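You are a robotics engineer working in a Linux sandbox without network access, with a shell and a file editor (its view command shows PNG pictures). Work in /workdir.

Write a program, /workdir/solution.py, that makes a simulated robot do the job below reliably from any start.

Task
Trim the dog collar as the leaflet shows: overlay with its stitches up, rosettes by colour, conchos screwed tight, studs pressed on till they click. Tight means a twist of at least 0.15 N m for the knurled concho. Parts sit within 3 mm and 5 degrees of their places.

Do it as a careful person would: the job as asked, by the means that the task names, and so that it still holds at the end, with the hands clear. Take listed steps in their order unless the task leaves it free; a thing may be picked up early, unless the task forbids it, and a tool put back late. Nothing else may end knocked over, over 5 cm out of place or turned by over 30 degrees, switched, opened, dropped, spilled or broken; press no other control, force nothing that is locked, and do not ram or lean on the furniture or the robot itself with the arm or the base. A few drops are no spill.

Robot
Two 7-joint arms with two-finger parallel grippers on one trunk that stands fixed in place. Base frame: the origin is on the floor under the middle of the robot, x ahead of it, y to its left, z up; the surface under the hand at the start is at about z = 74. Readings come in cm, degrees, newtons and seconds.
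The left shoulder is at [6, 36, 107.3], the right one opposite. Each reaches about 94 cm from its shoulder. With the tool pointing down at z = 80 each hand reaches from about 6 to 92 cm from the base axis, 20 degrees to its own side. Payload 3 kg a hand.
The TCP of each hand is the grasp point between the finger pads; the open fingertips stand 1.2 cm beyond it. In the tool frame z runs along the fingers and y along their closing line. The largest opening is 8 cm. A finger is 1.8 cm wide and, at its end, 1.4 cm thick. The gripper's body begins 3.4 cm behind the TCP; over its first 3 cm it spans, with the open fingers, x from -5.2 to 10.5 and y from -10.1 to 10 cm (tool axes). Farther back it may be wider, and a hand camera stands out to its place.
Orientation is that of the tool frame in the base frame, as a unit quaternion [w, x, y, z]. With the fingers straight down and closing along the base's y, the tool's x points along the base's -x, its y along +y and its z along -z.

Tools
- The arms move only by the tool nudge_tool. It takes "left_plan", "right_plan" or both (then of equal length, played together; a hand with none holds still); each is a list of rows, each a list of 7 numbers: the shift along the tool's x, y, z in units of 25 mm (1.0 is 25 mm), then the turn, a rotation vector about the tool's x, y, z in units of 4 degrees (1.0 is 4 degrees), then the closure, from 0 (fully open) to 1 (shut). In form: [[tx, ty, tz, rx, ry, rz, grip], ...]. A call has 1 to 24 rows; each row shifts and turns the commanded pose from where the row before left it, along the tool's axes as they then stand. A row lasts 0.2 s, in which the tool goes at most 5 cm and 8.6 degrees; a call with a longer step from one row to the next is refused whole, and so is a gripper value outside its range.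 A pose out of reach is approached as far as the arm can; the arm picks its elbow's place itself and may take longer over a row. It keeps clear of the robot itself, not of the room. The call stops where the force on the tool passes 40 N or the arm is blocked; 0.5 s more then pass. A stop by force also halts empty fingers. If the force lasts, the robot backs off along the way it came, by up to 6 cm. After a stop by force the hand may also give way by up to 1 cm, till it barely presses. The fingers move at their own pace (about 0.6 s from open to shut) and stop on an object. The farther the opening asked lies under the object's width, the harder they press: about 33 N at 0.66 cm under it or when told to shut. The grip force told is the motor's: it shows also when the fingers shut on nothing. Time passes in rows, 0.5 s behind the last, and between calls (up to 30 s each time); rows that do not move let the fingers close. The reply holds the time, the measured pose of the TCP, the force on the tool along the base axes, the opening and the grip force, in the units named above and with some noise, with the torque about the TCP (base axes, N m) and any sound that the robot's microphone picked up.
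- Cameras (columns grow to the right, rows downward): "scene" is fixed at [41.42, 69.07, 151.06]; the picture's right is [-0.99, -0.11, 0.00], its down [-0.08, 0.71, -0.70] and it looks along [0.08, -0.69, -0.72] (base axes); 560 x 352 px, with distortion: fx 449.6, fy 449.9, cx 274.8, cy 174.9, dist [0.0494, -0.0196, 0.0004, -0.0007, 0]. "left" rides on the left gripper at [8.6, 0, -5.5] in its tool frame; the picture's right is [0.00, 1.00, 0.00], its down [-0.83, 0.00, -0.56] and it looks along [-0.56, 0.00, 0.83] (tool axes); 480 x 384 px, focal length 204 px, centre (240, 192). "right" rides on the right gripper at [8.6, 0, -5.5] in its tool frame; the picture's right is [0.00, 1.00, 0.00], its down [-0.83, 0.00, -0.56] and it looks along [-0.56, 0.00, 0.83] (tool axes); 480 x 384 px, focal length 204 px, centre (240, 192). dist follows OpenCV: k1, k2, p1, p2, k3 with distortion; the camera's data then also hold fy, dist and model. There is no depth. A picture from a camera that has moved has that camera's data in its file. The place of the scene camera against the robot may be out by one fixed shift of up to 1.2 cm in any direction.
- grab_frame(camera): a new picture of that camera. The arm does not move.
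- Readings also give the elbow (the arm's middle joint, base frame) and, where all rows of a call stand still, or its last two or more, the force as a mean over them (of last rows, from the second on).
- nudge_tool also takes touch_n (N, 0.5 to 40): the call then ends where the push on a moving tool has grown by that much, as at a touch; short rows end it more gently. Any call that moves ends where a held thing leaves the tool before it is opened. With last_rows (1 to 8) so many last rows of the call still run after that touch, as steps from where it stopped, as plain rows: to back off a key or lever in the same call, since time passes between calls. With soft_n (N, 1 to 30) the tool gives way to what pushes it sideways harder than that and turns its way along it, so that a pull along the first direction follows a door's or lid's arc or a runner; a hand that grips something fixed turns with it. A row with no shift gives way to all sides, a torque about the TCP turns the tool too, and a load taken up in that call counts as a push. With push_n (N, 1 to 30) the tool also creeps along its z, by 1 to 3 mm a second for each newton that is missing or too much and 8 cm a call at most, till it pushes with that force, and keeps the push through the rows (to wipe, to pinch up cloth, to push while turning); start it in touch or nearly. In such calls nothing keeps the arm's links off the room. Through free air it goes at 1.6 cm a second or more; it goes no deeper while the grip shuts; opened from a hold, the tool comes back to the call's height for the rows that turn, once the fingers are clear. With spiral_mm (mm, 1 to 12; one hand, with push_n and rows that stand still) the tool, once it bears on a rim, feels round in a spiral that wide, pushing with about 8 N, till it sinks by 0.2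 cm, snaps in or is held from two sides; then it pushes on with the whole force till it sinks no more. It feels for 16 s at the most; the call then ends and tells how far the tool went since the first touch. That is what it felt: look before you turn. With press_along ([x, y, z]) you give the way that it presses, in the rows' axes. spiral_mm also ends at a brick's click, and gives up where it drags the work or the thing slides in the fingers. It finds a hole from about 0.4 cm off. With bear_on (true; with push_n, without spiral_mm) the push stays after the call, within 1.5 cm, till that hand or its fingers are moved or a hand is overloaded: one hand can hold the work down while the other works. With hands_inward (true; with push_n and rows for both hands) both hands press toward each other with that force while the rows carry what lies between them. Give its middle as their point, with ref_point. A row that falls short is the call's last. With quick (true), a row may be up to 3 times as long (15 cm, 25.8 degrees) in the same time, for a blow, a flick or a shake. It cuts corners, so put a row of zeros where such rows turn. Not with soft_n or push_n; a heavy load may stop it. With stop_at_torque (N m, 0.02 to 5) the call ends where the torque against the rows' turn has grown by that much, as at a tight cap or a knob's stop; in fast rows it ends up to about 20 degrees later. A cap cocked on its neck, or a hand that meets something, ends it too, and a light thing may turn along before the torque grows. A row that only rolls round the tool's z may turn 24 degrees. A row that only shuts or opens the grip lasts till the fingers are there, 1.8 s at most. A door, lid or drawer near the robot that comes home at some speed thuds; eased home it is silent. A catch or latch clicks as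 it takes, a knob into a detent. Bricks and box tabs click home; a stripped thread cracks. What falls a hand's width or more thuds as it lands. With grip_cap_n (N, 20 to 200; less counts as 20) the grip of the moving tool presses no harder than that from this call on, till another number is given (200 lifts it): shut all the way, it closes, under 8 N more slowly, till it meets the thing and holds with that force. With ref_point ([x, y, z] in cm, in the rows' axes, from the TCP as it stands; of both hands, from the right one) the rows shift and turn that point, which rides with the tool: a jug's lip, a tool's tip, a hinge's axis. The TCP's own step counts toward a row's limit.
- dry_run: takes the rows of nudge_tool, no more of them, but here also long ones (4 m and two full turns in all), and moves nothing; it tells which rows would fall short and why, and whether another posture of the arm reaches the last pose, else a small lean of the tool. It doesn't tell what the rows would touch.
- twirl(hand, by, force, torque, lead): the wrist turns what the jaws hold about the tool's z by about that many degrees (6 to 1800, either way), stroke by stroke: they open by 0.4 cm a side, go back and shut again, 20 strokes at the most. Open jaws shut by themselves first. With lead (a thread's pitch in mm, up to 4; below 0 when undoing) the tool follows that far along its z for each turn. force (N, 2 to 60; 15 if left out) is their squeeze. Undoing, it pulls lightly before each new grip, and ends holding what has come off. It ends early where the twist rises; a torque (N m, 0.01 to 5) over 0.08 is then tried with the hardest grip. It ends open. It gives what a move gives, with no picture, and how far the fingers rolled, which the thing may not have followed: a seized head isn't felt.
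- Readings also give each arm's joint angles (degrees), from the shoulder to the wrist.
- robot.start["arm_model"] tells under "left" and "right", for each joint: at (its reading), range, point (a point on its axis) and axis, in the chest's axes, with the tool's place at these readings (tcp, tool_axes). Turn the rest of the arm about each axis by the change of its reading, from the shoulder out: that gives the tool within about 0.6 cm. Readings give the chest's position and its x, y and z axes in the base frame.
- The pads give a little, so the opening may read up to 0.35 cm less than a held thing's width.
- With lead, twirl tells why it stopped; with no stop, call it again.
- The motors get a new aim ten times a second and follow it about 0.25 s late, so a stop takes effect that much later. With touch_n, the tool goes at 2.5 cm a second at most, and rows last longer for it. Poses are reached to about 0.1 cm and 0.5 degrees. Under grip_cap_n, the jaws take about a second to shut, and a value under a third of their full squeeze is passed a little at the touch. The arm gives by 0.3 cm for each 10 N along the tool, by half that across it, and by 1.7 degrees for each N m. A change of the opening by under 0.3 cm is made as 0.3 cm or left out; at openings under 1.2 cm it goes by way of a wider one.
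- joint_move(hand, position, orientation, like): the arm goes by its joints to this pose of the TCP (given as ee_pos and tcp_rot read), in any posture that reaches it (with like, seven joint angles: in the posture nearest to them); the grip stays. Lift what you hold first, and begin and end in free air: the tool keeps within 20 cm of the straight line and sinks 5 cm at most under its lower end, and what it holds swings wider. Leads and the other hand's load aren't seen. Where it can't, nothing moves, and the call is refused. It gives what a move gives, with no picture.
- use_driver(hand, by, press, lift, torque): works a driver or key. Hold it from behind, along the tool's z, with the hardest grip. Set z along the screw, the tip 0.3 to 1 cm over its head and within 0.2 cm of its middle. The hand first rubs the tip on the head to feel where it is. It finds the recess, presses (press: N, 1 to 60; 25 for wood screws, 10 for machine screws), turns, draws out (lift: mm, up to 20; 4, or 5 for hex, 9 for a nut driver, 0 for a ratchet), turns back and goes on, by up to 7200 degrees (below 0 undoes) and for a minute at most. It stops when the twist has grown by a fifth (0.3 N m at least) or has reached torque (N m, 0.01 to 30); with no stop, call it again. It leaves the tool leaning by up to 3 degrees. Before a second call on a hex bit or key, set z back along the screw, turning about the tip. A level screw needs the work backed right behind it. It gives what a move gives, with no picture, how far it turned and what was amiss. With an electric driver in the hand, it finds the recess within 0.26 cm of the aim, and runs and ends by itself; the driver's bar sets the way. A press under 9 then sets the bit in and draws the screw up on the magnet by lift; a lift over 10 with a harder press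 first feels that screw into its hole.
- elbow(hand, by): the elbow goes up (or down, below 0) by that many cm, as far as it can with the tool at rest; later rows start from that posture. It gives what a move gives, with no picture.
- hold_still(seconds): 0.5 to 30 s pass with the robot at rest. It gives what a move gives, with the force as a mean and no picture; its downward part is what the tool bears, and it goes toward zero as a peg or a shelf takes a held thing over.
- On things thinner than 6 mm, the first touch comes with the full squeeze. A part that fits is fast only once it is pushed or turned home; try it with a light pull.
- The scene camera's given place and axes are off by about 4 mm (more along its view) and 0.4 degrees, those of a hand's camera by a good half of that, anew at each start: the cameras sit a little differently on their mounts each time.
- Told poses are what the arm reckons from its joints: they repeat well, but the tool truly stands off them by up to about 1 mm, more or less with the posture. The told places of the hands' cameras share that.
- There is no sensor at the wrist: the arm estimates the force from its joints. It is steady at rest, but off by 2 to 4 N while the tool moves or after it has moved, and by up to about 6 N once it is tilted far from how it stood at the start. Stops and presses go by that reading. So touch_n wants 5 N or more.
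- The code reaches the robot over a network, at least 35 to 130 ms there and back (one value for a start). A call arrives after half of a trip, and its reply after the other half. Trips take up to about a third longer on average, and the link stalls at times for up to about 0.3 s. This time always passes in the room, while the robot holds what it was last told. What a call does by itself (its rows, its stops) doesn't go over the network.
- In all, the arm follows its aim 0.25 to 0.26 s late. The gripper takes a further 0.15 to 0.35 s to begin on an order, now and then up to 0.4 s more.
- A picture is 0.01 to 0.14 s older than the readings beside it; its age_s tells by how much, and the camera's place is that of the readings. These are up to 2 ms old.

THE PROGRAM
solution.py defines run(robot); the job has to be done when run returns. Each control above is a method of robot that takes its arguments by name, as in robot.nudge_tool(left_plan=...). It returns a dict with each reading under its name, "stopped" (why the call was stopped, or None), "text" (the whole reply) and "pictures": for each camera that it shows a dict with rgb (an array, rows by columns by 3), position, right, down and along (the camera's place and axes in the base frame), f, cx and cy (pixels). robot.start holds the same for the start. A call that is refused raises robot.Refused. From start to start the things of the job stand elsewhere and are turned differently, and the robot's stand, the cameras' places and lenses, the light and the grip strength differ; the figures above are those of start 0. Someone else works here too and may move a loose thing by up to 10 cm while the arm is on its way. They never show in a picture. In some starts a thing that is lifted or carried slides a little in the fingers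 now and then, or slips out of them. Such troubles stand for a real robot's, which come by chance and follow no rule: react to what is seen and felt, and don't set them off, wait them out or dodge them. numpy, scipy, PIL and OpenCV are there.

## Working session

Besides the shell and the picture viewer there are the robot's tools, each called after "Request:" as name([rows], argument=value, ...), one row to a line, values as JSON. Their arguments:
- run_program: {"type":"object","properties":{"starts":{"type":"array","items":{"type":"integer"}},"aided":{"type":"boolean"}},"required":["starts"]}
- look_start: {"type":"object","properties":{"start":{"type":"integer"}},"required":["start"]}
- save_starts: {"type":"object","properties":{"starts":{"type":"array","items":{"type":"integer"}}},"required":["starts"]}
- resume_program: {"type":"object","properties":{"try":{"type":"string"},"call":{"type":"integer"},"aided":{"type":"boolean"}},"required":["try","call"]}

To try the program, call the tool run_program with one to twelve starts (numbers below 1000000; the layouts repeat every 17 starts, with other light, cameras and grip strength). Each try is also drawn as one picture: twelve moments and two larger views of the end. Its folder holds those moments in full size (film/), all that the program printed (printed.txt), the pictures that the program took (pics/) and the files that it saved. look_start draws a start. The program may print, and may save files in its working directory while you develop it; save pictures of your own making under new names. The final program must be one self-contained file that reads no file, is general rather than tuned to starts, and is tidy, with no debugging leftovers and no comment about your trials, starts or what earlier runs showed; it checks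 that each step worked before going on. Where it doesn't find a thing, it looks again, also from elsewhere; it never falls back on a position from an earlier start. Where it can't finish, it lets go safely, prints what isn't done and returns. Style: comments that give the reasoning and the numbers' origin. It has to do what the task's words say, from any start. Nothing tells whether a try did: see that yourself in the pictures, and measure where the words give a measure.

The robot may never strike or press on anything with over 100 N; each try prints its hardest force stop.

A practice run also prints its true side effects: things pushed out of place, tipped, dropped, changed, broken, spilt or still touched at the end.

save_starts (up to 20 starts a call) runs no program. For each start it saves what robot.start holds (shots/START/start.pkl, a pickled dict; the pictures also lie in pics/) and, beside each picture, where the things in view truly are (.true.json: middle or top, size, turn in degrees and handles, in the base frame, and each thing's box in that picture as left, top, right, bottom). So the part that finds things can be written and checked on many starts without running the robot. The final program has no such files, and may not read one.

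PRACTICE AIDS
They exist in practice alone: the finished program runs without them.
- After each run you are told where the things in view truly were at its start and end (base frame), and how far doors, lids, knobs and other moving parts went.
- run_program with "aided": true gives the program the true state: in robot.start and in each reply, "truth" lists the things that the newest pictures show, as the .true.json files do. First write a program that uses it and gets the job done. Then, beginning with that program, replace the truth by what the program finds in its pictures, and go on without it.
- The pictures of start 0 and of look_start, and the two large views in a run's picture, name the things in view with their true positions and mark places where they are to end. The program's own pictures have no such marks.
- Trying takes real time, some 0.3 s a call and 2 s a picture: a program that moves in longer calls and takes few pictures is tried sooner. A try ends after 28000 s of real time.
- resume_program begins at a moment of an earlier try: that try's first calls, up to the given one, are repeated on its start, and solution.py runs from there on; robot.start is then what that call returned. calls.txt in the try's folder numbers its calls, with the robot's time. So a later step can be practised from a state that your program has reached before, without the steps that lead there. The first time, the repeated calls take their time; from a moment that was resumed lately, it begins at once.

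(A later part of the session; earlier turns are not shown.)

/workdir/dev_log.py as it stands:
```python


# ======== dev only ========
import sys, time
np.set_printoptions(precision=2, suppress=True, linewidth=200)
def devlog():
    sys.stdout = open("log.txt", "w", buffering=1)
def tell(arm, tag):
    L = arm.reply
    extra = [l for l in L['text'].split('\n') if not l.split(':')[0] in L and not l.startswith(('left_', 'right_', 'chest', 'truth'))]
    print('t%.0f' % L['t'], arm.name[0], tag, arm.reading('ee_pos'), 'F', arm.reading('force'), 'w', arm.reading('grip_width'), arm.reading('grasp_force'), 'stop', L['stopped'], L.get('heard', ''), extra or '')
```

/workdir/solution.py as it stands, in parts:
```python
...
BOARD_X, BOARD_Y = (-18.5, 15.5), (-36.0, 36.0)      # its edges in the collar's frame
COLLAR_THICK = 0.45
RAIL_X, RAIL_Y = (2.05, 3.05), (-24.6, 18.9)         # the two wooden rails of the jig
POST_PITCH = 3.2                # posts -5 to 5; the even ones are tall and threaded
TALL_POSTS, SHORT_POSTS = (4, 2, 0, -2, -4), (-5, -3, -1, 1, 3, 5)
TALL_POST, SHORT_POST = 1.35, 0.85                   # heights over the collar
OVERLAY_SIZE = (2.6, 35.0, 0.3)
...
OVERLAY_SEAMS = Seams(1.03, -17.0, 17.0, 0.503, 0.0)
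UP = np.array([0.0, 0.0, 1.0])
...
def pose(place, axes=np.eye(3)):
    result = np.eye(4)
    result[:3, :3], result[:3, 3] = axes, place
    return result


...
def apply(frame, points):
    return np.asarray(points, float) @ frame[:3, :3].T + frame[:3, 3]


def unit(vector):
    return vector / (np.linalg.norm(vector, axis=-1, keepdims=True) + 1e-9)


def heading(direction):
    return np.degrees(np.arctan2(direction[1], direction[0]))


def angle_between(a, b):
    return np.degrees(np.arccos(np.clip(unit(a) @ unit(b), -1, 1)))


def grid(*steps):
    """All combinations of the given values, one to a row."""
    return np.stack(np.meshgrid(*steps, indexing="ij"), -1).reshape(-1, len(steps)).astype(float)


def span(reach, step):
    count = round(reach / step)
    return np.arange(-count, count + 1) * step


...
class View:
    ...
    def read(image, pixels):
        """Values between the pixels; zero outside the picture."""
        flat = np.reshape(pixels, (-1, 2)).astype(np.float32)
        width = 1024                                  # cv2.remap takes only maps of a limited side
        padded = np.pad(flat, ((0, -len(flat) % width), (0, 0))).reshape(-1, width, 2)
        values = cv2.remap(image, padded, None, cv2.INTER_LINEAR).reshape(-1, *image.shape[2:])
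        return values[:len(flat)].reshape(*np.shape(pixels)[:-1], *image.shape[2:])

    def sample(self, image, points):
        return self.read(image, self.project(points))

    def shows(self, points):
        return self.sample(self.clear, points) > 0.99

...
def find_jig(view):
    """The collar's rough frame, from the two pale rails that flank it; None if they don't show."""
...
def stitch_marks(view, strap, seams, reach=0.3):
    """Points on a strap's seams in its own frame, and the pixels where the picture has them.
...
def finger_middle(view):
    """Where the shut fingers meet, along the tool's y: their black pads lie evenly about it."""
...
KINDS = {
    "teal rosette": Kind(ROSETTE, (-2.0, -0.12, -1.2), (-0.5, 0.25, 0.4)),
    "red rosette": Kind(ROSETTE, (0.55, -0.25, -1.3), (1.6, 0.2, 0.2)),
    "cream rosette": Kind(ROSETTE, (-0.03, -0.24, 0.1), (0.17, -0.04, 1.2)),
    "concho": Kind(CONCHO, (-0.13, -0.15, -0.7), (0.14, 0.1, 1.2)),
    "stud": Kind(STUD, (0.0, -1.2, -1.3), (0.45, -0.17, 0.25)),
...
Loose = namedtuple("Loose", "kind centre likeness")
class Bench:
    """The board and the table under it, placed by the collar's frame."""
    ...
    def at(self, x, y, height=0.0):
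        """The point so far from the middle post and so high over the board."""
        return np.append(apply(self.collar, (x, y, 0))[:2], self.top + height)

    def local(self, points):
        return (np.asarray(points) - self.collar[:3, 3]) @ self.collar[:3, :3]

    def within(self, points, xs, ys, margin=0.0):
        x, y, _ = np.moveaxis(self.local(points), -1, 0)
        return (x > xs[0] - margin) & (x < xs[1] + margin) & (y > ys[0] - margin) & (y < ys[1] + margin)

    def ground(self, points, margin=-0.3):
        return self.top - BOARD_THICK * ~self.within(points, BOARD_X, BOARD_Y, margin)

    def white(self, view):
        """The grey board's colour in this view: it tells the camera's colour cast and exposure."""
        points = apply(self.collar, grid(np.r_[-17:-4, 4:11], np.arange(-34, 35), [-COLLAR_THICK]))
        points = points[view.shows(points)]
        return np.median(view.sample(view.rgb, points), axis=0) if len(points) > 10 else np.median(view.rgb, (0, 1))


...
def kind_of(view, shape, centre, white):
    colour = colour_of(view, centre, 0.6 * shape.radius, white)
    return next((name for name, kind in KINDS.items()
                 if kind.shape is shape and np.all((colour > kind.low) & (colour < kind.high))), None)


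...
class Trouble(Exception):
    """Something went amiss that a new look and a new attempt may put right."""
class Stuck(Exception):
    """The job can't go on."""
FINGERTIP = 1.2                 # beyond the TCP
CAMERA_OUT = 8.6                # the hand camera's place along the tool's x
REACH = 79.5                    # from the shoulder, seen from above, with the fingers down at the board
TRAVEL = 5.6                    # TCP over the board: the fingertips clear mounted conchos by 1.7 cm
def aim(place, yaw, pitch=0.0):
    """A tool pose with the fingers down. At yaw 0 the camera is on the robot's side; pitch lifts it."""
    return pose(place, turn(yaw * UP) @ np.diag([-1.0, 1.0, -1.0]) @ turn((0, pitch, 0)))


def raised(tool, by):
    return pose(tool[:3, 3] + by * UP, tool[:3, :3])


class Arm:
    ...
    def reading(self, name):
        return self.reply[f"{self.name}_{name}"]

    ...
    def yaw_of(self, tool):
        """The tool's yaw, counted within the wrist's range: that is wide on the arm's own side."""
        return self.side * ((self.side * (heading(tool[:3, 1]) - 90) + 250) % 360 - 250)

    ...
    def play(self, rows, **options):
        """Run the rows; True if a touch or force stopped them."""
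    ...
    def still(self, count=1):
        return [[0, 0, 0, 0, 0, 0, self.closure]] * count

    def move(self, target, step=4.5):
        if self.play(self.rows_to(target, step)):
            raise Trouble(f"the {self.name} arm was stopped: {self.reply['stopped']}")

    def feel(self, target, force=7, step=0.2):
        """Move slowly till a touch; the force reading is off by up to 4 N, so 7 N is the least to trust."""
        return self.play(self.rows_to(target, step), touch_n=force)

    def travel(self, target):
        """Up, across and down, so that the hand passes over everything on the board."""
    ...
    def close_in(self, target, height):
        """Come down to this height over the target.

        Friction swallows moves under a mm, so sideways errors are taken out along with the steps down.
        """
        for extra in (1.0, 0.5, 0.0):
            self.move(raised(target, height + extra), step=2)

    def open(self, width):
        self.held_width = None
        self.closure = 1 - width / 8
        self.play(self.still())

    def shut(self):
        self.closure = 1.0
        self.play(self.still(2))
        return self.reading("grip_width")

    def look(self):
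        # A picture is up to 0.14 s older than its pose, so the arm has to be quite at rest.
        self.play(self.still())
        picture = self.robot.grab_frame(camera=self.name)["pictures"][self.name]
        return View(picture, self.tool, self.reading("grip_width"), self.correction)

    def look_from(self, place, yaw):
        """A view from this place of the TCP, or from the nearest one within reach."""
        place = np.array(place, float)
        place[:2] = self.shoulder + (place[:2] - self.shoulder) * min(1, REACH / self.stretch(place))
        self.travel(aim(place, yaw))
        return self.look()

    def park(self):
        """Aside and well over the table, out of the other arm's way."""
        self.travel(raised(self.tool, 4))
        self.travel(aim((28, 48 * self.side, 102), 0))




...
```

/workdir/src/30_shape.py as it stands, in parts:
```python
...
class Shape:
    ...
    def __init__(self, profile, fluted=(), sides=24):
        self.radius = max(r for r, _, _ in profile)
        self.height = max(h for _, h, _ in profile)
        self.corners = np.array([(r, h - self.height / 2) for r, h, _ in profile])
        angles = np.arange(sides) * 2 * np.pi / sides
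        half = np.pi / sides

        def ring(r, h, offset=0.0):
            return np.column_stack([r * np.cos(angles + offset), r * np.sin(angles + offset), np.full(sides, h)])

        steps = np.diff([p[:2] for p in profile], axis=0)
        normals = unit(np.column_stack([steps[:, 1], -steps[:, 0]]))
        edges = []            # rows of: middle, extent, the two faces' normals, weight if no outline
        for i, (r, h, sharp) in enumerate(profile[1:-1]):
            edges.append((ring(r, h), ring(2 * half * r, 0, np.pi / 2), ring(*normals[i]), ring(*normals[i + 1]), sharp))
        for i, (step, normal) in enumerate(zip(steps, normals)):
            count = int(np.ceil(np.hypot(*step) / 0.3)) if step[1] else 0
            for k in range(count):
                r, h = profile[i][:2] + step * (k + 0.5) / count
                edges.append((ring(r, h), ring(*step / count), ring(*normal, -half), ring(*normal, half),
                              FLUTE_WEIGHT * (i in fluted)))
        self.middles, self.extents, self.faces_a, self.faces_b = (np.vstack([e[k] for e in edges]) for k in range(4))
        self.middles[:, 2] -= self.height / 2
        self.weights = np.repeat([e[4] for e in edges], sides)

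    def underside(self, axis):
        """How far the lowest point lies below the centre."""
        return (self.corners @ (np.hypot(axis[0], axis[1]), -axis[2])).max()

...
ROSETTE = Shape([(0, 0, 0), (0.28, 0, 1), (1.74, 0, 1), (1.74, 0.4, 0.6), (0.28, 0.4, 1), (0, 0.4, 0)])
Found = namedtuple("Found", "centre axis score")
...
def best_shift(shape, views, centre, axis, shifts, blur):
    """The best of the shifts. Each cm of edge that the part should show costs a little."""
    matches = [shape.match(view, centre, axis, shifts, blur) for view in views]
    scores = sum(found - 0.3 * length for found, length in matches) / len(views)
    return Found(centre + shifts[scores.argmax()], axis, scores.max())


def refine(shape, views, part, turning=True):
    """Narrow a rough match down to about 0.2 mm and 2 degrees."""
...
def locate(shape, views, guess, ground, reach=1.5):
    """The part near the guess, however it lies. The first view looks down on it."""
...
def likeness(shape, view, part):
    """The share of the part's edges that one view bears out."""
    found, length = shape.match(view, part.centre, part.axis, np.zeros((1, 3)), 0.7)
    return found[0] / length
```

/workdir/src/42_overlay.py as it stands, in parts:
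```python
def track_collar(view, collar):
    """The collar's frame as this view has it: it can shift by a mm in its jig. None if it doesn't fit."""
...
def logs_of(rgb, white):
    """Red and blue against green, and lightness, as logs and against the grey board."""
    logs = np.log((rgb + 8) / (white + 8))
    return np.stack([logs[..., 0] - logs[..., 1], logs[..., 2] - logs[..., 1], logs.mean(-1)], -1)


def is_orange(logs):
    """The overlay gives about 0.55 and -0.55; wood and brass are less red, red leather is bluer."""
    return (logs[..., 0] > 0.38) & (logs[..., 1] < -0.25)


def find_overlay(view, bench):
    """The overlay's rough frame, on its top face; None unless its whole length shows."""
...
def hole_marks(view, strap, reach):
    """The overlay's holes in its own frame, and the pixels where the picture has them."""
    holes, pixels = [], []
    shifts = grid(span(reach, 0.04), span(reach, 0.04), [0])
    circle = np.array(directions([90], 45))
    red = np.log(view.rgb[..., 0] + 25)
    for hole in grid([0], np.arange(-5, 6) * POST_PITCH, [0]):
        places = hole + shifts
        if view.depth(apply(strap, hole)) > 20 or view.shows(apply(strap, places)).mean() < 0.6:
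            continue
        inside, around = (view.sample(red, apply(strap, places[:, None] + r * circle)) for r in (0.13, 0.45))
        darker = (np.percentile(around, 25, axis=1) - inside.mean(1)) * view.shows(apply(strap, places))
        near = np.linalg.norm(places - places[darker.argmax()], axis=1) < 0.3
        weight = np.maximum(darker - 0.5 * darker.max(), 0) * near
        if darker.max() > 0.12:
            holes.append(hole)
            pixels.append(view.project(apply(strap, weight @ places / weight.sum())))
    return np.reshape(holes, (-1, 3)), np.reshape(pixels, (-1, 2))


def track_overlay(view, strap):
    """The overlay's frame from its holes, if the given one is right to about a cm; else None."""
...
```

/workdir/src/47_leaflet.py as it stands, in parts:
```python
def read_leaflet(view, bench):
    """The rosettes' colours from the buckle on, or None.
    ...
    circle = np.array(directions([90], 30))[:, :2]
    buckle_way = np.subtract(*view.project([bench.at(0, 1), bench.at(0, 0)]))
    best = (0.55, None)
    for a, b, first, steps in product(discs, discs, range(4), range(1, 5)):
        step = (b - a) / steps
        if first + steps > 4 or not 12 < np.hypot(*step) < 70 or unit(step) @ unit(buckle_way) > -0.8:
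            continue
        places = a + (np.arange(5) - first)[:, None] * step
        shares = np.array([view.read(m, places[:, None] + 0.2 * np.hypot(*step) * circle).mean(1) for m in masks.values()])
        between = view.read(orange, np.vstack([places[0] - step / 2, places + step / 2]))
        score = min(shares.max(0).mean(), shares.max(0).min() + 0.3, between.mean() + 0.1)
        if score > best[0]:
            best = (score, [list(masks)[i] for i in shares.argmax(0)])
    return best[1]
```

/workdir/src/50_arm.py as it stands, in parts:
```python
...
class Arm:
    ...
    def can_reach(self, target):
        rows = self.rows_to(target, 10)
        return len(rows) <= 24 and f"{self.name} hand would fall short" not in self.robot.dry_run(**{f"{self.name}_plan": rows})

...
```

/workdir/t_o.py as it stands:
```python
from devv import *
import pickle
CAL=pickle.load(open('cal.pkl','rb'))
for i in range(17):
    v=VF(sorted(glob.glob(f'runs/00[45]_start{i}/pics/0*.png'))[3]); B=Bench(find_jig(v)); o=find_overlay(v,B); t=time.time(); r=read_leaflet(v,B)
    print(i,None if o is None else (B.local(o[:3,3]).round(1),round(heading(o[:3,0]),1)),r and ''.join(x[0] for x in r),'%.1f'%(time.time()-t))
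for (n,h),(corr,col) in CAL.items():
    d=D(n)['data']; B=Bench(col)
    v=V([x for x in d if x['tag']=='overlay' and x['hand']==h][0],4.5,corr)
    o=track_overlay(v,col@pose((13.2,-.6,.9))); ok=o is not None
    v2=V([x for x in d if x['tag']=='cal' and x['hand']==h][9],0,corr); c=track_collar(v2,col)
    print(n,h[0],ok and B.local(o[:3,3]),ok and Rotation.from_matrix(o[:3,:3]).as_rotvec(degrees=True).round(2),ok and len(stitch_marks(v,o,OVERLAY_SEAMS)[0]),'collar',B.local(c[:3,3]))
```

```bash
cd /workdir && python3 - <<'E'
s=open('src/42_overlay.py').read()
s=s.replace('''        darker = (np.percentile(around, 25, axis=1) - inside.mean(1)) * view.shows(apply(strap, places))
''','''        # Capped, so that the hole's wall counts as much as the darker ground seen through it.
        darker = np.minimum(np.percentile(around, 25, axis=1)[:, None] - inside, 0.35).mean(1)
        darker *= view.shows(apply(strap, places))
''')
open('src/42_overlay.py','w').write(s)
s=open('src/47_leaflet.py').read()
s=s.replace("0.2 * np.hypot(*step)","0.22 * np.hypot(*step)")
open('src/47_leaflet.py','w').write(s)
s=open('src/30_shape.py').read()
s=s.replace('''        self.corners = np''','''        wall = [h for r, h, _ in profile if r == self.radius]
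        self.waist = np.mean(wall) - self.height / 2          # the middle of the wall, where it is gripped
        self.corners = np''')
open('src/30_shape.py','w').write(s)
E
python3 t_o.py | tail -16 | cut -c1-40 | paste - -
cat > src/60_grasp.py <<'E'
# ---------------------------------------------------------------- planning a grip
Obstacle = namedtuple("Obstacle", "place radius top")
Grip = namedtuple("Grip", "tool opening")
LEAN_UP, LEAN_DOWN = 52, 28     # pitch at which the gripper's body, or its camera, nearly meets the board
LEVEL = 12                      # a part that tilts less lies flat


def hand_points(opening):
    """The hand's lower outline in the tool frame: fingers, body and camera."""
    across = opening / 2 + np.linspace(0, 1.4, 4)
    return np.vstack([grid(span(0.9, 0.45), np.r_[across, -across], [FINGERTIP, 0.4, -0.5]),
                      grid([-5.1], span(10, 1), [-4.3]), grid(span(2.5, 1.25), span(10, 1), [-3.4]),
                      grid([7, 8.8, 10.5], span(2.4, 1.2), [-4.3])])


def headroom(points, bench, obstacles, margin):
    """The least height of the points over what lies under them, with everything widened by the margin."""
    heights = bench.ground(points, margin)
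    heights[bench.within(points, (-RAIL_X[1], RAIL_X[1]), (-30, 29.5), margin)] = bench.top + 0.7
    for obstacle in obstacles:
        near = np.linalg.norm(points[:, :2] - obstacle.place[:2], axis=1) < obstacle.radius + margin
        heights[near] = np.maximum(heights[near], obstacle.top)
    return (points[:, 2] - heights).min()


def signed_tilt(axis, yaw):
    """The part's tilt towards the camera's side of a hand at this yaw."""
    return np.degrees(np.arctan2(axis @ aim((0, 0, 0), yaw)[:3, 0], axis[2]))


def turn_to_rest(tilt, most):
    """How far to turn a part so that it comes to rest as near upright as it can.

    From 42 degrees the parts drop onto their base (they would topple at 52), and within 14 degrees
    of lying on their side they stay there (a concho falls back on its face at 17).
    """
    for rest, slack in ((0, 42), (90, 14)):
        if tilt - most <= rest + slack:
            return min(tilt - rest, most)
    return 0.0


def grips(arm, shape, part, obstacles):
    """Grips on the part's wall that keep the hand clear of everything, the best first."""
    usual = heading(arm.bench.collar[:3, 0]) - 90 * arm.side          # the fingers close across the collar
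    tilt = angle_between(part.axis, UP)
    if LEVEL < tilt < 180 - LEVEL:
        yaws = heading(part.axis) + 180 * np.arange(-2, 3)            # the fingers must close across its axis
    else:
        yaws = usual + span(150, 15)
    options = []
    for yaw in (y for y in yaws if -190 < y * arm.side < 65):
        for pitch in [0] if tilt <= LEVEL else np.arange(-LEAN_DOWN, LEAN_UP + 1, 4):
            lean = 180 if tilt >= 180 - LEVEL else signed_tilt(part.axis, yaw)
            most = LEAN_UP - pitch if lean > 0 else LEAN_DOWN + pitch
            done = turn_to_rest(abs(lean), most)
            cost = abs(lean) - done + 0.3 * max(done - most + 25, 0) + 0.2 * abs(pitch) + 0.05 * abs(yaw - usual)
            options.append((cost, yaw, pitch))
    opening = 2 * shape.radius + 1.0
    outline, waist = hand_points(opening), part.centre + shape.waist * part.axis
    ranked = []
    for cost, yaw, pitch in options:
        # Tight spots call for smaller margins, a grip nearer the fingertips or one off their middle.
        fits = ((toll + 40 * abs(aside), aim(waist, yaw, pitch) @ pose((aside, 0, -depth)), margin, gap)
                for toll, margin, gap in ((0, 0.6, 0.13), (6, 0.3, 0.13), (20, 0.12, 0.06))
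                for aside in (0, 0.25, -0.25, 0.45, -0.45) for depth in (0.85, 0.92, 1.0, 1.07))
        clear = [(cost + toll, tool) for toll, tool, margin, gap in fits
                 if headroom(apply(tool, outline), arm.bench, obstacles, margin) > gap]
        if clear:
            ranked.append(min(clear, key=lambda c: c[0]))
    return [Grip(tool, opening) for _, tool in sorted(ranked, key=lambda c: c[0])]


E
cat > src/70_job.py <<'E'
# ---------------------------------------------------------------- the job
# A part as the fingers hold it: its centre and axis in the tool frame.
Held = namedtuple("Held", "kind centre axis")
# Where to look for parts from: the TCP in the collar's frame and its height over the board.
LOOKOUTS = {"left": (-12, 16, 18), "right": (-12, -13, 18), "far": (3, 0, 25),
            "far left": (2, 22, 18), "far right": (2, -22, 18), "near": (-14, 2, 24),
            "left end": (-12, 28, 20), "right end": (-12, -28, 20)}


class Job:
    def __init__(self, robot):
        self.robot = robot
        self.arms = [Arm(robot, "left"), Arm(robot, "right")]
        self.arm = None             # the one at work; the other waits aside
        self.loose = []             # parts seen lying about
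        self.mounted = {}           # post: the obstacle that stands there now
        self.colours = None
        self.done = []

    # ------------------------------------------------------------ getting ready
    def use(self, arm):
        for other in self.arms:
            if other is not arm and self.arm in (None, other):
                other.park()
        self.arm = arm
        return arm

    def nearest_arm(self, *points):
        """The arm at work, unless the other reaches these points with clearly more ease."""
        return min(self.arms, key=lambda a: max(70, *(a.stretch(p) for p in points)) - 2 * (a is self.arm))

    def prepare(self):
        arm = self.use(self.arms[0])
        for place in ((48, 0, 102), (42, 8, 106), (56, -6, 106)):
            collar = find_jig(arm.look_from(place, 0))
            if collar is not None:
                break
        else:
            raise Stuck("the collar's jig isn't to be seen")
        for arm in self.arms:
            arm.bench = Bench(collar)
        for arm, lookouts in zip(self.arms, (("far", "left"), ("right",))):
            self.use(arm)
            for name in lookouts:
                self.survey(name)
            self.attempt(self.calibrate, arm)
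            if not self.colours:
                self.read_colours()

    def calibrate(self, arm):
        """Touch the board for its height, then see the collar from all round."""
        spot = self.free_spots(arm.bench.at(-8, 0))[0]
        arm.travel(aim(spot + TRAVEL * UP, -90 * arm.side))
        arm.shut()
        arm.move(aim(spot + (FINGERTIP + 0.8) * UP, -90 * arm.side), step=2)
        if not arm.feel(raised(arm.tool, -1.8)):
            raise Trouble("the board wasn't felt where it was seen")
        collar = raised(arm.bench.collar, arm.tool[2, 3] - FINGERTIP - arm.bench.top)
        bench, yaw = Bench(collar), heading(collar[:3, 0])
        # Turning shows where the camera sits on the hand; two heights show which way it looks.
        views = [arm.look_from(bench.at(0, 0, TRAVEL), yaw - 90 * arm.side)]
        arm.open(8)
        views += [arm.look_from(bench.at(0, y * arm.side, height), yaw + swing * arm.side) for y, height, swing in
                  ((2, 8.5, 0), (2, 8.5, -45), (2, 8.5, -90), (2, 8.5, -135), (2, 8.5, -180), (6, TRAVEL, -90))]
        result = calibrate(views, collar)
        if result is None:
            raise Trouble(f"the {arm.name} camera's views of the collar don't agree")
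        arm.correction, arm.bench = result[0], Bench(result[1])
        arm.middle += finger_middle(views[0])

    def read_colours(self):
        """Read the leaflet behind the board; its colours have to be those of a symmetric or full set."""
        arm = self.arm
        for x, y, pitch in ((0, 0, -25), (2, 8, -20), (2, -8, -20), (-4, 0, -30)):
            arm.travel(aim(arm.bench.at(x, y, 24), 0, pitch))
            colours = read_leaflet(arm.look(), arm.bench)
            lying = [part.kind for part in self.loose if KINDS[part.kind].shape is ROSETTE]
            if colours and (sorted(colours) == sorted(lying) or colours == self.colours):
                self.colours = colours
                return
            self.colours = colours
        raise Stuck("the leaflet can't be read")

    # ------------------------------------------------------------ knowing what lies where
    def survey(self, lookout):
        x, y, height = LOOKOUTS[lookout]
        place = self.arms[0].bench.at(x, y, height)
        arm = self.use(self.nearest_arm(place))
        arm.travel(raised(arm.tool, 0))
        arm.open(8)
        self.note(arm.look_from(place, 0))

    def note(self, view, on_jig=False):
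        """Take over what this view shows, in place of what was thought to lie in it."""
        bench = self.arm.bench
        seen = []
        for part in sorted(spot(view, bench), key=lambda p: -p.likeness * KINDS[p.kind].shape.radius):
            radius = KINDS[part.kind].shape.radius
            fixed = bench.within(part.centre, (-RAIL_X[1], RAIL_X[1]), (-30, 29.5), 0.9) and not on_jig
            taken = [o.place for o in self.mounted.values()] + [p.centre for p in seen]
            if (part.likeness > 0.5 and not fixed and bench.within(part.centre, (-30, BOARD_X[1]), BOARD_Y)
                    and all(np.linalg.norm((part.centre - place)[:2]) > radius + 0.6 for place in taken)):
                seen.append(part)
        self.loose = seen + [old for old in self.loose
                             if all(np.linalg.norm((old.centre - new.centre)[:2]) > 1.5 for new in seen)]

    def forget(self, place):
        self.loose = [part for part in self.loose if np.linalg.norm((part.centre - place)[:2]) > 1.5]

    def obstacles(self, beside=None):
        """Everything on the board, but for the part at this place."""
        bench = self.arm.bench
        things = [Obstacle(p.centre, KINDS[p.kind].shape.radius + 0.2, p.centre[2] + 1.0) for p in self.loose
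                  if beside is None or np.linalg.norm((p.centre - beside)[:2]) > 1.5]
        return things + [self.mounted.get(post, Obstacle(self.post(post), 0.3, bench.top + COLLAR_THICK + TALL_POST))
                         for post in range(-5, 6)]

    def post(self, number, height=0.0, collar=None):
        return apply(self.arm.bench.collar if collar is None else collar, (0, number * POST_PITCH, height))

    def free_spots(self, near):
        """Places on the board's open near half, well away from its edges and from all parts."""
        spots = np.array([self.arm.bench.at(x, y) for x, y in grid(np.arange(-14.5, -7, 1.5), span(30, 1.5))])
        room = np.min([np.linalg.norm((spots - o.place)[:, :2], axis=1) - o.radius for o in self.obstacles()], axis=0)
        stretch = np.array([self.arm.stretch(spot) for spot in spots])
        cost = np.linalg.norm((spots - near)[:, :2], axis=1) + 20 * np.maximum(5 - room, 0) + 20 * np.maximum(stretch - 72, 0)
        return spots[np.argsort(cost)]

    def choose(self, kind, target):
        """The part of this kind to take next: an easy one first, and looking about if none is known."""
        order = sorted(LOOKOUTS, key=lambda name: ("far" in name) != (KINDS[kind].shape is ROSETTE))
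        if kind == "stud":
            order.insert(0, order.pop(order.index("right")))
        for lookout in [None] + order:
            if lookout:
                self.survey(lookout)
            parts = [part for part in self.loose if part.kind == kind]
            if parts:
                bench = self.arm.bench
                return min(parts, key=lambda p: np.linalg.norm(p.centre - target) + 30 * (p.likeness < 0.6)
                           + 40 * (not bench.within(p.centre, BOARD_X, BOARD_Y)))
        raise Stuck(f"no {kind} is to be found")

    # ------------------------------------------------------------ picking up and putting down
    def inspect(self, loose):
        """Look at the part from above and from the side; its pose, and the two views."""
        arm, shape = self.arm, KINDS[loose.kind].shape
        self.forget(loose.centre)
        likely = grips(arm, shape, Found(np.append(loose.centre[:2], arm.bench.ground(loose.centre) + 1), UP, 0), self.obstacles())
        yaw = arm.yaw_of(likely[0].tool) if likely else 0
        above = aim(np.append(loose.centre[:2], arm.bench.top + TRAVEL), yaw)
        beside = min((apply(above, (-5, y, 0)) for y in (-5.5, 5.5)), key=lambda p: abs(arm.stretch(p) - 50))
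        arm.travel(aim(apply(above, (-CAMERA_OUT, 0, 0)), yaw)) if False else None
        views = [arm.look_from(place, yaw) for place in (apply(above, (-CAMERA_OUT, 0, 0)), beside)]
        part = locate(shape, views, loose.centre, arm.bench.ground)
        if (min(likeness(shape, view, part) for view in views) < 0.35 or likeness(shape, views[0], part) < 0.5
                or kind_of(views[0], shape, part.centre, arm.bench.white(views[0])) != loose.kind):
            raise Trouble(f"no {loose.kind} lies where one was seen")
        return self.settled(shape, part), views

    def settled(self, shape, part):
        """The part as it has to lie: flat if nearly so, and on the ground if close to it."""
        axis = -part.axis if shape is ROSETTE and part.axis[2] < 0 else part.axis
        if abs(axis[2]) > np.cos(np.radians(LEVEL)):
            axis = UP * np.sign(axis[2])
            resting = self.arm.bench.ground(part.centre, 0) + shape.height / 2
            if abs(part.centre[2] - resting) < 0.3:
                return Found(np.append(part.centre[:2], resting), axis, part.score)
        return Found(part.centre, axis, part.score)

    def pick(self, loose):
        arm, shape = self.arm, KINDS[loose.kind].shape
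        part, views = self.inspect(loose)
        grip = next((g for g in grips(arm, shape, part, self.obstacles())[:12] if arm.can_reach(g.tool)), None)
        if grip is None:
            self.loose.append(Loose(loose.kind, part.centre, 0))
            raise Trouble(f"the fingers find no room at the {loose.kind}")
        # A last look from right above the grip, as things may be moved while the arm is on its way.
        arm.travel(raised(grip.tool, 3.6))
        arm.open(grip.opening)
        last = arm.look()
        better = self.settled(shape, refine(shape, views + [last], part, turning=abs(part.axis[2]) < 1))
        if likeness(shape, last, better) < 0.35:
            raise Trouble(f"the {loose.kind} is gone from its place")
        tool = pose(grip.tool[:3, 3] + better.centre - part.centre, grip.tool[:3, :3])
        arm.move(raised(tool, 2.2), step=2)
        if arm.feel(raised(tool, 0.6), step=0.3) or (arm.feel(tool, step=0.2) and arm.tool[2, 3] > tool[2, 3] + 0.2):
            raise Trouble(f"the fingers met something at the {loose.kind}")
        width = arm.shut()
        if not -0.45 < width - 2 * shape.radius < 0.2:          # the pads give by up to 0.35
            raise Trouble(f"the fingers didn't get the {loose.kind} by its wall")
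        arm.held_width = width
        to_tool = np.linalg.inv(arm.tool)
        # Closing centres the part between the fingers and squares it to them.
        held = Held(loose.kind, apply(to_tool, better.centre) * (1, 0, 1), unit(to_tool[:3, :3] @ better.axis * (1, 0, 1)))
        arm.move(raised(arm.tool, 1.5), step=0.8)
        return held

    def put_down(self, held, near):
        """Set the part on a free spot of the board, turned as far towards upright as the hand can lean.

        The hand always leans away from the robot, where the wrist has room to bend.
        """
        arm, shape = self.arm, KINDS[held.kind].shape
        lean = np.degrees(np.arctan2(held.axis[0], -held.axis[2]))       # its tilt, were the hand upright
        lean += 360 * (lean < -140)
        now = np.degrees(np.arcsin(arm.tool[2, 0]))
        way, limit = (1, LEAN_UP) if lean > 0 else (-1, LEAN_DOWN)
        yaw = arm.yaw_of(arm.tool) if abs(lean) < LEVEL else heading(arm.bench.collar[:3, 0]) - 180 * arm.side * (way < 0)
        outline, obstacles = hand_points(2 * shape.radius + 0.8), self.obstacles()
        for most, spot in product(range(limit, -1, -4), self.free_spots(near)[:60]):
            tilt = abs(lean - now)
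            tool = aim(spot, yaw, now + way * turn_to_rest(tilt, most - way * now))
            axis = tool[:3, :3] @ held.axis
            tool[:3, 3] += shape.underside(axis) * UP - tool[:3, :3] @ held.centre
            tool = raised(tool, max(spot[2] - apply(tool, outline)[:, 2].min(), 0))     # a finger may land first
            body = apply(tool, outline[outline[:, 2] < -3])
            if headroom(body, arm.bench, obstacles, 0.8) > 0.05 and arm.can_reach(tool):
                break
        else:
            raise Stuck(f"there is no free spot for the {held.kind}")
        arm.travel(raised(tool, 1.0))
        arm.feel(raised(tool, -0.6))
        arm.open(2 * shape.radius + 0.7)
        self.loose.append(Loose(held.kind, apply(arm.tool, held.centre), 2.0))
        arm.play(arm.still(3))
        arm.move(raised(arm.tool, 2.0), step=0.6)

    def fetch(self, kind, post):
        """An upright part of this kind, in the hand of an arm that reaches the post."""
        for _ in range(6):
            loose = self.choose(kind, self.post(post))
            arm = self.use(self.nearest_arm(loose.centre, self.post(post)))
            if arm.stretch(loose.centre) > REACH:
                arm = self.use(self.nearest_arm(loose.centre))
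            held = self.pick(loose)
            upright = angle_between(held.axis, -UP) < 3
            if upright and arm.stretch(self.post(post)) <= REACH:
                return held
            self.put_down(held, arm.bench.at(-12, 0) if upright else loose.centre)
        raise Trouble(f"the {kind} won't stand upright")

    # ------------------------------------------------------------ mounting
    def lower_onto(self, post, held, sink):
        """Bring the held part down on the post, so that the post's tip is this deep in it."""
        arm, shape = self.arm, KINDS[held.kind].shape
        tip = (SHORT_POST if post % 2 else TALL_POST) + shape.height / 2

        def over(collar):
            tool = aim(self.post(post, tip, collar), heading(collar[:3, 0]) - 90 * arm.side)
            return tool @ pose(-held.centre)

        arm.travel(raised(over(arm.bench.collar), 2.0))
        view = arm.look()
        self.check_held(view, held)
        collar = track_collar(view, arm.bench.collar)
        if collar is None:
            raise Trouble("the collar's stitches aren't where they were")
        first_touch = over(collar)
        arm.close_in(first_touch, 0.3)
        arm.feel(raised(first_touch, -sink - 0.15))
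        if first_touch[2, 3] - arm.tool[2, 3] < sink - 0.13:
            arm.play(arm.still(3), push_n=8, spiral_mm=4)
        if first_touch[2, 3] - arm.tool[2, 3] < sink - 0.13:
            raise Trouble(f"the {held.kind} doesn't go on its post")
        return collar

    def check_held(self, view, held):
        shape, tool = KINDS[held.kind].shape, view.tool
        shifts = grid(span(0.8, 0.02), span(0.2, 0.02), [0]) @ tool[:3, :3].T
        seen = best_shift(shape, [view], apply(tool, held.centre), tool[:3, :3] @ held.axis, shifts, 0.7)
        self.slid = apply(np.linalg.inv(tool), seen.centre) - held.centre, likeness(shape, view, seen)

    def let_go(self, post, held, collar, seat):
        """Open, rise, and see that the part sits on the post with its underside at this height."""
        arm, shape = self.arm, KINDS[held.kind].shape
        arm.open(2 * shape.radius + 0.9)
        arm.move(raised(arm.tool, 3.2), step=1.5)
        view, centre = arm.look(), self.post(post, seat + shape.height / 2, collar)
        seen = best_shift(shape, [view], centre, UP, grid(span(0.6, 0.03), span(0.6, 0.03), [0]), 0.7)
        self.sat = seen.centre - centre, likeness(shape, view, seen)
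        if np.linalg.norm(seen.centre - centre) > 0.3 or likeness(shape, view, seen) < 0.3:
            raise Trouble(f"the {held.kind} isn't on its post")
        self.mounted[post] = Obstacle(centre, shape.radius, centre[2] + shape.height / 2)

    def mount_overlay(self):
        bench = self.arm.bench
        for x, y in ((4, 0), (0, 6), (0, -6), (-8, 0)):
            self.arm.open(8)
            strap = find_overlay(self.arm.look_from(bench.at(x, y, 25), 0), bench)
            if strap is not None:
                break
        else:
            raise Stuck("the overlay isn't to be seen")
        arm = self.use(self.nearest_arm(strap[:3, 3], bench.at(0, 0)))
        bench = arm.bench
        # The collar is measured from the very pose at which the overlay will be, so the arm's errors cancel.
        hover = aim(bench.at(0, 0, TRAVEL), heading(bench.collar[:3, 0]) - 90 * arm.side)
        arm.travel(hover)
        collar = track_collar(arm.look(), bench.collar)
        if collar is None:
            raise Trouble("the collar's stitches aren't where they were")
        # The leaflet leans over the board's far edge, within the gripper's half width of the overlay.
        # So the hand stays back, opened wide, and its far finger draws the overlay along the rests.
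        back = np.clip(bench.local(strap[:3, 3])[0] - 11.5, 0, 1.5)
        arm.open(OVERLAY_SIZE[0] + 1.0 + 2 * back)

        def grip_on(frame):
            return aim(apply(frame, (-back, 0, FINGERTIP - OVERLAY_SIZE[2] - 0.15)), heading(frame[:3, 0]) - 90 * arm.side)

        for height in (5, 4):
            arm.travel(raised(grip_on(strap), height))
            view = arm.look()
            strap = track_overlay(view, strap)
            if strap is None:
                raise Trouble("the overlay is gone from its place")
        if not len(stitch_marks(view, strap, OVERLAY_SEAMS)[0]):
            raise Stuck("the overlay lies with its stitches down")
        grip = grip_on(strap)
        grip[2, 3] = max(grip[2, 3], bench.top + FINGERTIP + 0.06)
        arm.move(raised(grip, 1.6), step=2)
        arm.feel(raised(grip, 0.6), step=0.3)
        if arm.feel(grip, step=0.2) and arm.tool[2, 3] > grip[2, 3] + 0.25:
            raise Trouble("the fingers met something at the overlay")
        arm.open(OVERLAY_SIZE[0] + 0.5)
        width = arm.shut()
        if abs(width - OVERLAY_SIZE[0]) > 0.4:
            raise Trouble("the fingers didn't get the overlay")
        arm.held_width = width
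        held = np.linalg.inv(arm.tool) @ strap @ pose((-back, 0, 0))
        arm.move(raised(arm.tool, 1.5), step=0.8)
        arm.travel(hover)
        strap = track_overlay(arm.look(), arm.tool @ held)
        if strap is None:
            raise Trouble("the overlay's holes aren't to be seen")
        seat = raised(collar, OVERLAY_SIZE[2]) @ np.linalg.inv(strap) @ arm.tool
        arm.close_in(seat, TALL_POST + 0.3)
        arm.feel(seat)
        if arm.tool[2, 3] > seat[2, 3] + 0.5:
            raise Trouble("the overlay doesn't go over the posts")
        arm.open(OVERLAY_SIZE[0] + 0.9)
        arm.move(raised(arm.tool, 4.5), step=1.5)
        view = arm.look()
        band = apply(collar, grid([-0.7, 0.7], np.arange(-17, 17.1, 0.5), [OVERLAY_SIZE[2]]))
        if is_orange(logs_of(view.sample(view.rgb, band), bench.white(view)))[view.shows(band)].mean() < 0.8:
            raise Trouble("the overlay isn't on the collar")

    def mount_rosette(self, post, kind):
        held = self.fetch(kind, post)
        collar = self.lower_onto(post, held, TALL_POST - OVERLAY_SIZE[2] - 0.1)
        self.let_go(post, held, collar, OVERLAY_SIZE[2])

    def mount_concho(self, post):
        held = self.fetch("concho", post)
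        collar = self.lower_onto(post, held, 0.3)
        arm = self.arm
        arm.held_width = None
        for _ in range(5):
            arm.reply = self.robot.twirl(hand=arm.name, by=720, force=15, torque=0.2, lead=0.7)
            if "rose to the torque" in arm.reply["text"]:
                break
        else:
            raise Trouble("the concho doesn't come tight")
        self.let_go(post, held, collar, OVERLAY_SIZE[2] + ROSETTE.height)

    def mount_stud(self, post):
        held = self.fetch("stud", post)
        collar = self.lower_onto(post, held, 0.4)
        arm = self.arm
        for _ in range(5):
            arm.play([[0, 0, 0.1, 0, 0, 0, 1.0]])
            if "snap" in (arm.reply.get("heard") or ""):
                break
        else:
            raise Trouble("the stud doesn't click")
        self.let_go(post, held, collar, OVERLAY_SIZE[2])

    def attempt(self, step, *arguments):
        for _ in range(8):
            try:
                return step(*arguments)
            except Trouble as trouble:
                reason = trouble
                print(f"Once more: {trouble}.")
                self.recover()
        raise Stuck(reason)

    def recover(self):
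        arm = self.arm
        if arm.held_width:
            raise Stuck("holding")
        arm.open(max(arm.reading("grip_width"), 3.5))
        arm.travel(raised(arm.tool, 2))

    def work(self):
        self.prepare()
        self.attempt(self.mount_overlay)
        for post, kind in zip(TALL_POSTS, self.colours):
            self.attempt(self.mount_rosette, post, kind)
        for post in TALL_POSTS:
            self.attempt(self.mount_concho, post)
        for post in SHORT_POSTS:
            self.attempt(self.mount_stud, post)
        self.arm.park()
E
cat > dev_tail.py <<'E'
def _wrap(cls, name, after=None):
    f = getattr(cls, name)
    def g(self, *a, **k):
        r = f(self, *a, **k)
        after(self, r, a, k)
        return r
    setattr(cls, name, g)
TRUTH = {}
def _near(p, word=''):
    c = [t for t in TRUTH.get('last', []) if word in t['name']]
    if not c: return ''
    t = min(c, key=lambda t: np.linalg.norm(np.array(t['centre']) - p)); return f"TRUE {t['name'][:8]} d={np.array(t['centre']) - p} tilt {t['tilt']} yaw {t['yaw']}"
class Spy:
    def __init__(s, r): s.r = r; s.start = r.start; s.Refused = r.Refused; s.n = 0
    def __getattr__(s, k):
        def f(**kw):
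            s.n += 1; rep = getattr(s.r, k)(**kw)
            if k == 'grab_frame':
                TRUTH['last'] = rep.get('truth', []); TRUTH['pic'] = s.n
            if k == 'twirl' or rep.get('heard') or 'spiral_mm' in kw or (rep.get('stopped') and 'as much as was asked' not in rep['stopped']):
                h = kw.get('hand') or ('left' if 'left_plan' in kw else 'right')
                extra = [l for l in rep['text'].split('\n') if not l.startswith(('left', 'right', 'chest', 'truth', 't:'))]
                print(f"   #{s.n} {k} t{rep['t']:.0f}", rep[h + '_ee_pos'], 'F', rep[h + '_force'], 'w', rep[h + '_grip_width'], extra)
            return rep
        return f
def _p(job, *a): print(f"#{job.robot.n} t{job.arm.reply['t']:.0f} {time.strftime('%M:%S')} {job.arm.name[0]}", *a)
_wrap(Job, 'calibrate', lambda j, r, a, k: _p(j, 'cal', a[0].correction, 'mid %.2f' % a[0].middle, a[0].bench.collar[:3, 3], 'yaw %.2f' % heading(a[0].bench.collar[:3, 0])))
_wrap(Job, 'read_colours', lambda j, r, a, k: _p(j, 'colours', j.colours))
_wrap(Job, 'note', lambda j, r, a, k: _p(j, 'loose', [(p.kind[:3], *j.arm.bench.local(p.centre)[:2].round().astype(int).tolist(), round(float(p.likeness), 1)) for p in j.loose]))
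_wrap(Job, 'inspect', lambda j, r, a, k: _p(j, 'inspect', a[0].kind, r[0].centre, 'tilt %.0f hd %.0f' % (angle_between(r[0].axis, UP), heading(r[0].axis)), np.array([likeness(KINDS[a[0].kind].shape, v, r[0]) for v in r[1]]), _near(r[0].centre)))
_wrap(Job, 'pick', lambda j, r, a, k: _p(j, 'pick', r.centre, r.axis, 'yaw %.0f' % j.arm.yaw_of(j.arm.tool), 'w', j.arm.held_width, j.arm.reading('grasp_force')))
_wrap(Job, 'put_down', lambda j, r, a, k: _p(j, 'put_down', j.loose[-1].centre, 'pitch %.0f' % np.degrees(np.arcsin(j.arm.tool[2, 0]))))
_wrap(Job, 'check_held', lambda j, r, a, k: _p(j, 'held', j.slid[0], '%.2f' % j.slid[1], _near(apply(j.arm.tool, a[1].centre))))
_wrap(Job, 'lower_onto', lambda j, r, a, k: _p(j, 'onto', a[0], 'base-post', apply(j.arm.tool, a[1].centre) - j.post(a[0], KINDS[a[1].kind].shape.height / 2, r), 'collar moved', j.arm.bench.local(r[:3, 3]), 'F', j.arm.reading('force')))
_wrap(Job, 'let_go', lambda j, r, a, k: _p(j, 'sat', j.sat[0], '%.2f' % j.sat[1], _near(j.mounted[a[0]].place)))
_wrap(Job, 'mount_overlay', lambda j, r, a, k: _p(j, 'overlay', _near(j.post(0, 0.15), 'overlay')))
def run(robot):
    import traceback
    devlog()
    job = Job(Spy(robot))
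    try: job.work(); print('ALL DONE')
    except Exception: print(traceback.format_exc())
    print(job.arm.reply['t'], file=sys.__stdout__)
E
cat > build.sh <<'E'
#!/bin/bash
cd /workdir; cat src/[1-7]*.py dev_log.py dev_tail.py $1 > solution.py; python3 -c "import solution"
E
chmod +x build.sh; sed -i '/if False else None/d' src/70_job.py; ./build.sh
```

```text
0 l [12.674  0.01   0.603] [ 0.17 -0.14 	0 r [12.696 -0.021  0.632] [ 0.14  0.03 
2 l [12.699  0.012  0.628] [0.13 0.05 0.	2 r [12.686  0.023  0.653] [-0.08  0.04 
5 l [12.67   0.064  0.684] [ 0.14  0.05 	5 r [12.672 -0.001  0.602] [ 0.11 -0.01 
8 l [12.671  0.027  0.646] [ 0.13 -0.08 	8 r [12.68  -0.041  0.581] [ 0.09 -0.07 
12 l [12.675  0.101  0.629] [ 0.02 -0.06	12 r [12.67  -0.047  0.581] [ 0.06  0.  
15 l [12.676  0.064  0.606] [ 0.14 -0.08	15 r [12.697 -0.058  0.6  ] [-0.02 -0.02
18 l [12.666  0.086  0.698] [ 0.14  0.25	18 r [12.697 -0.045  0.609] [ 0.19 -0.05
31 l [12.663  0.085  0.617] [ 0.14 -0.15	31 r [12.685 -0.078  0.656] [-0.06  0.09
```

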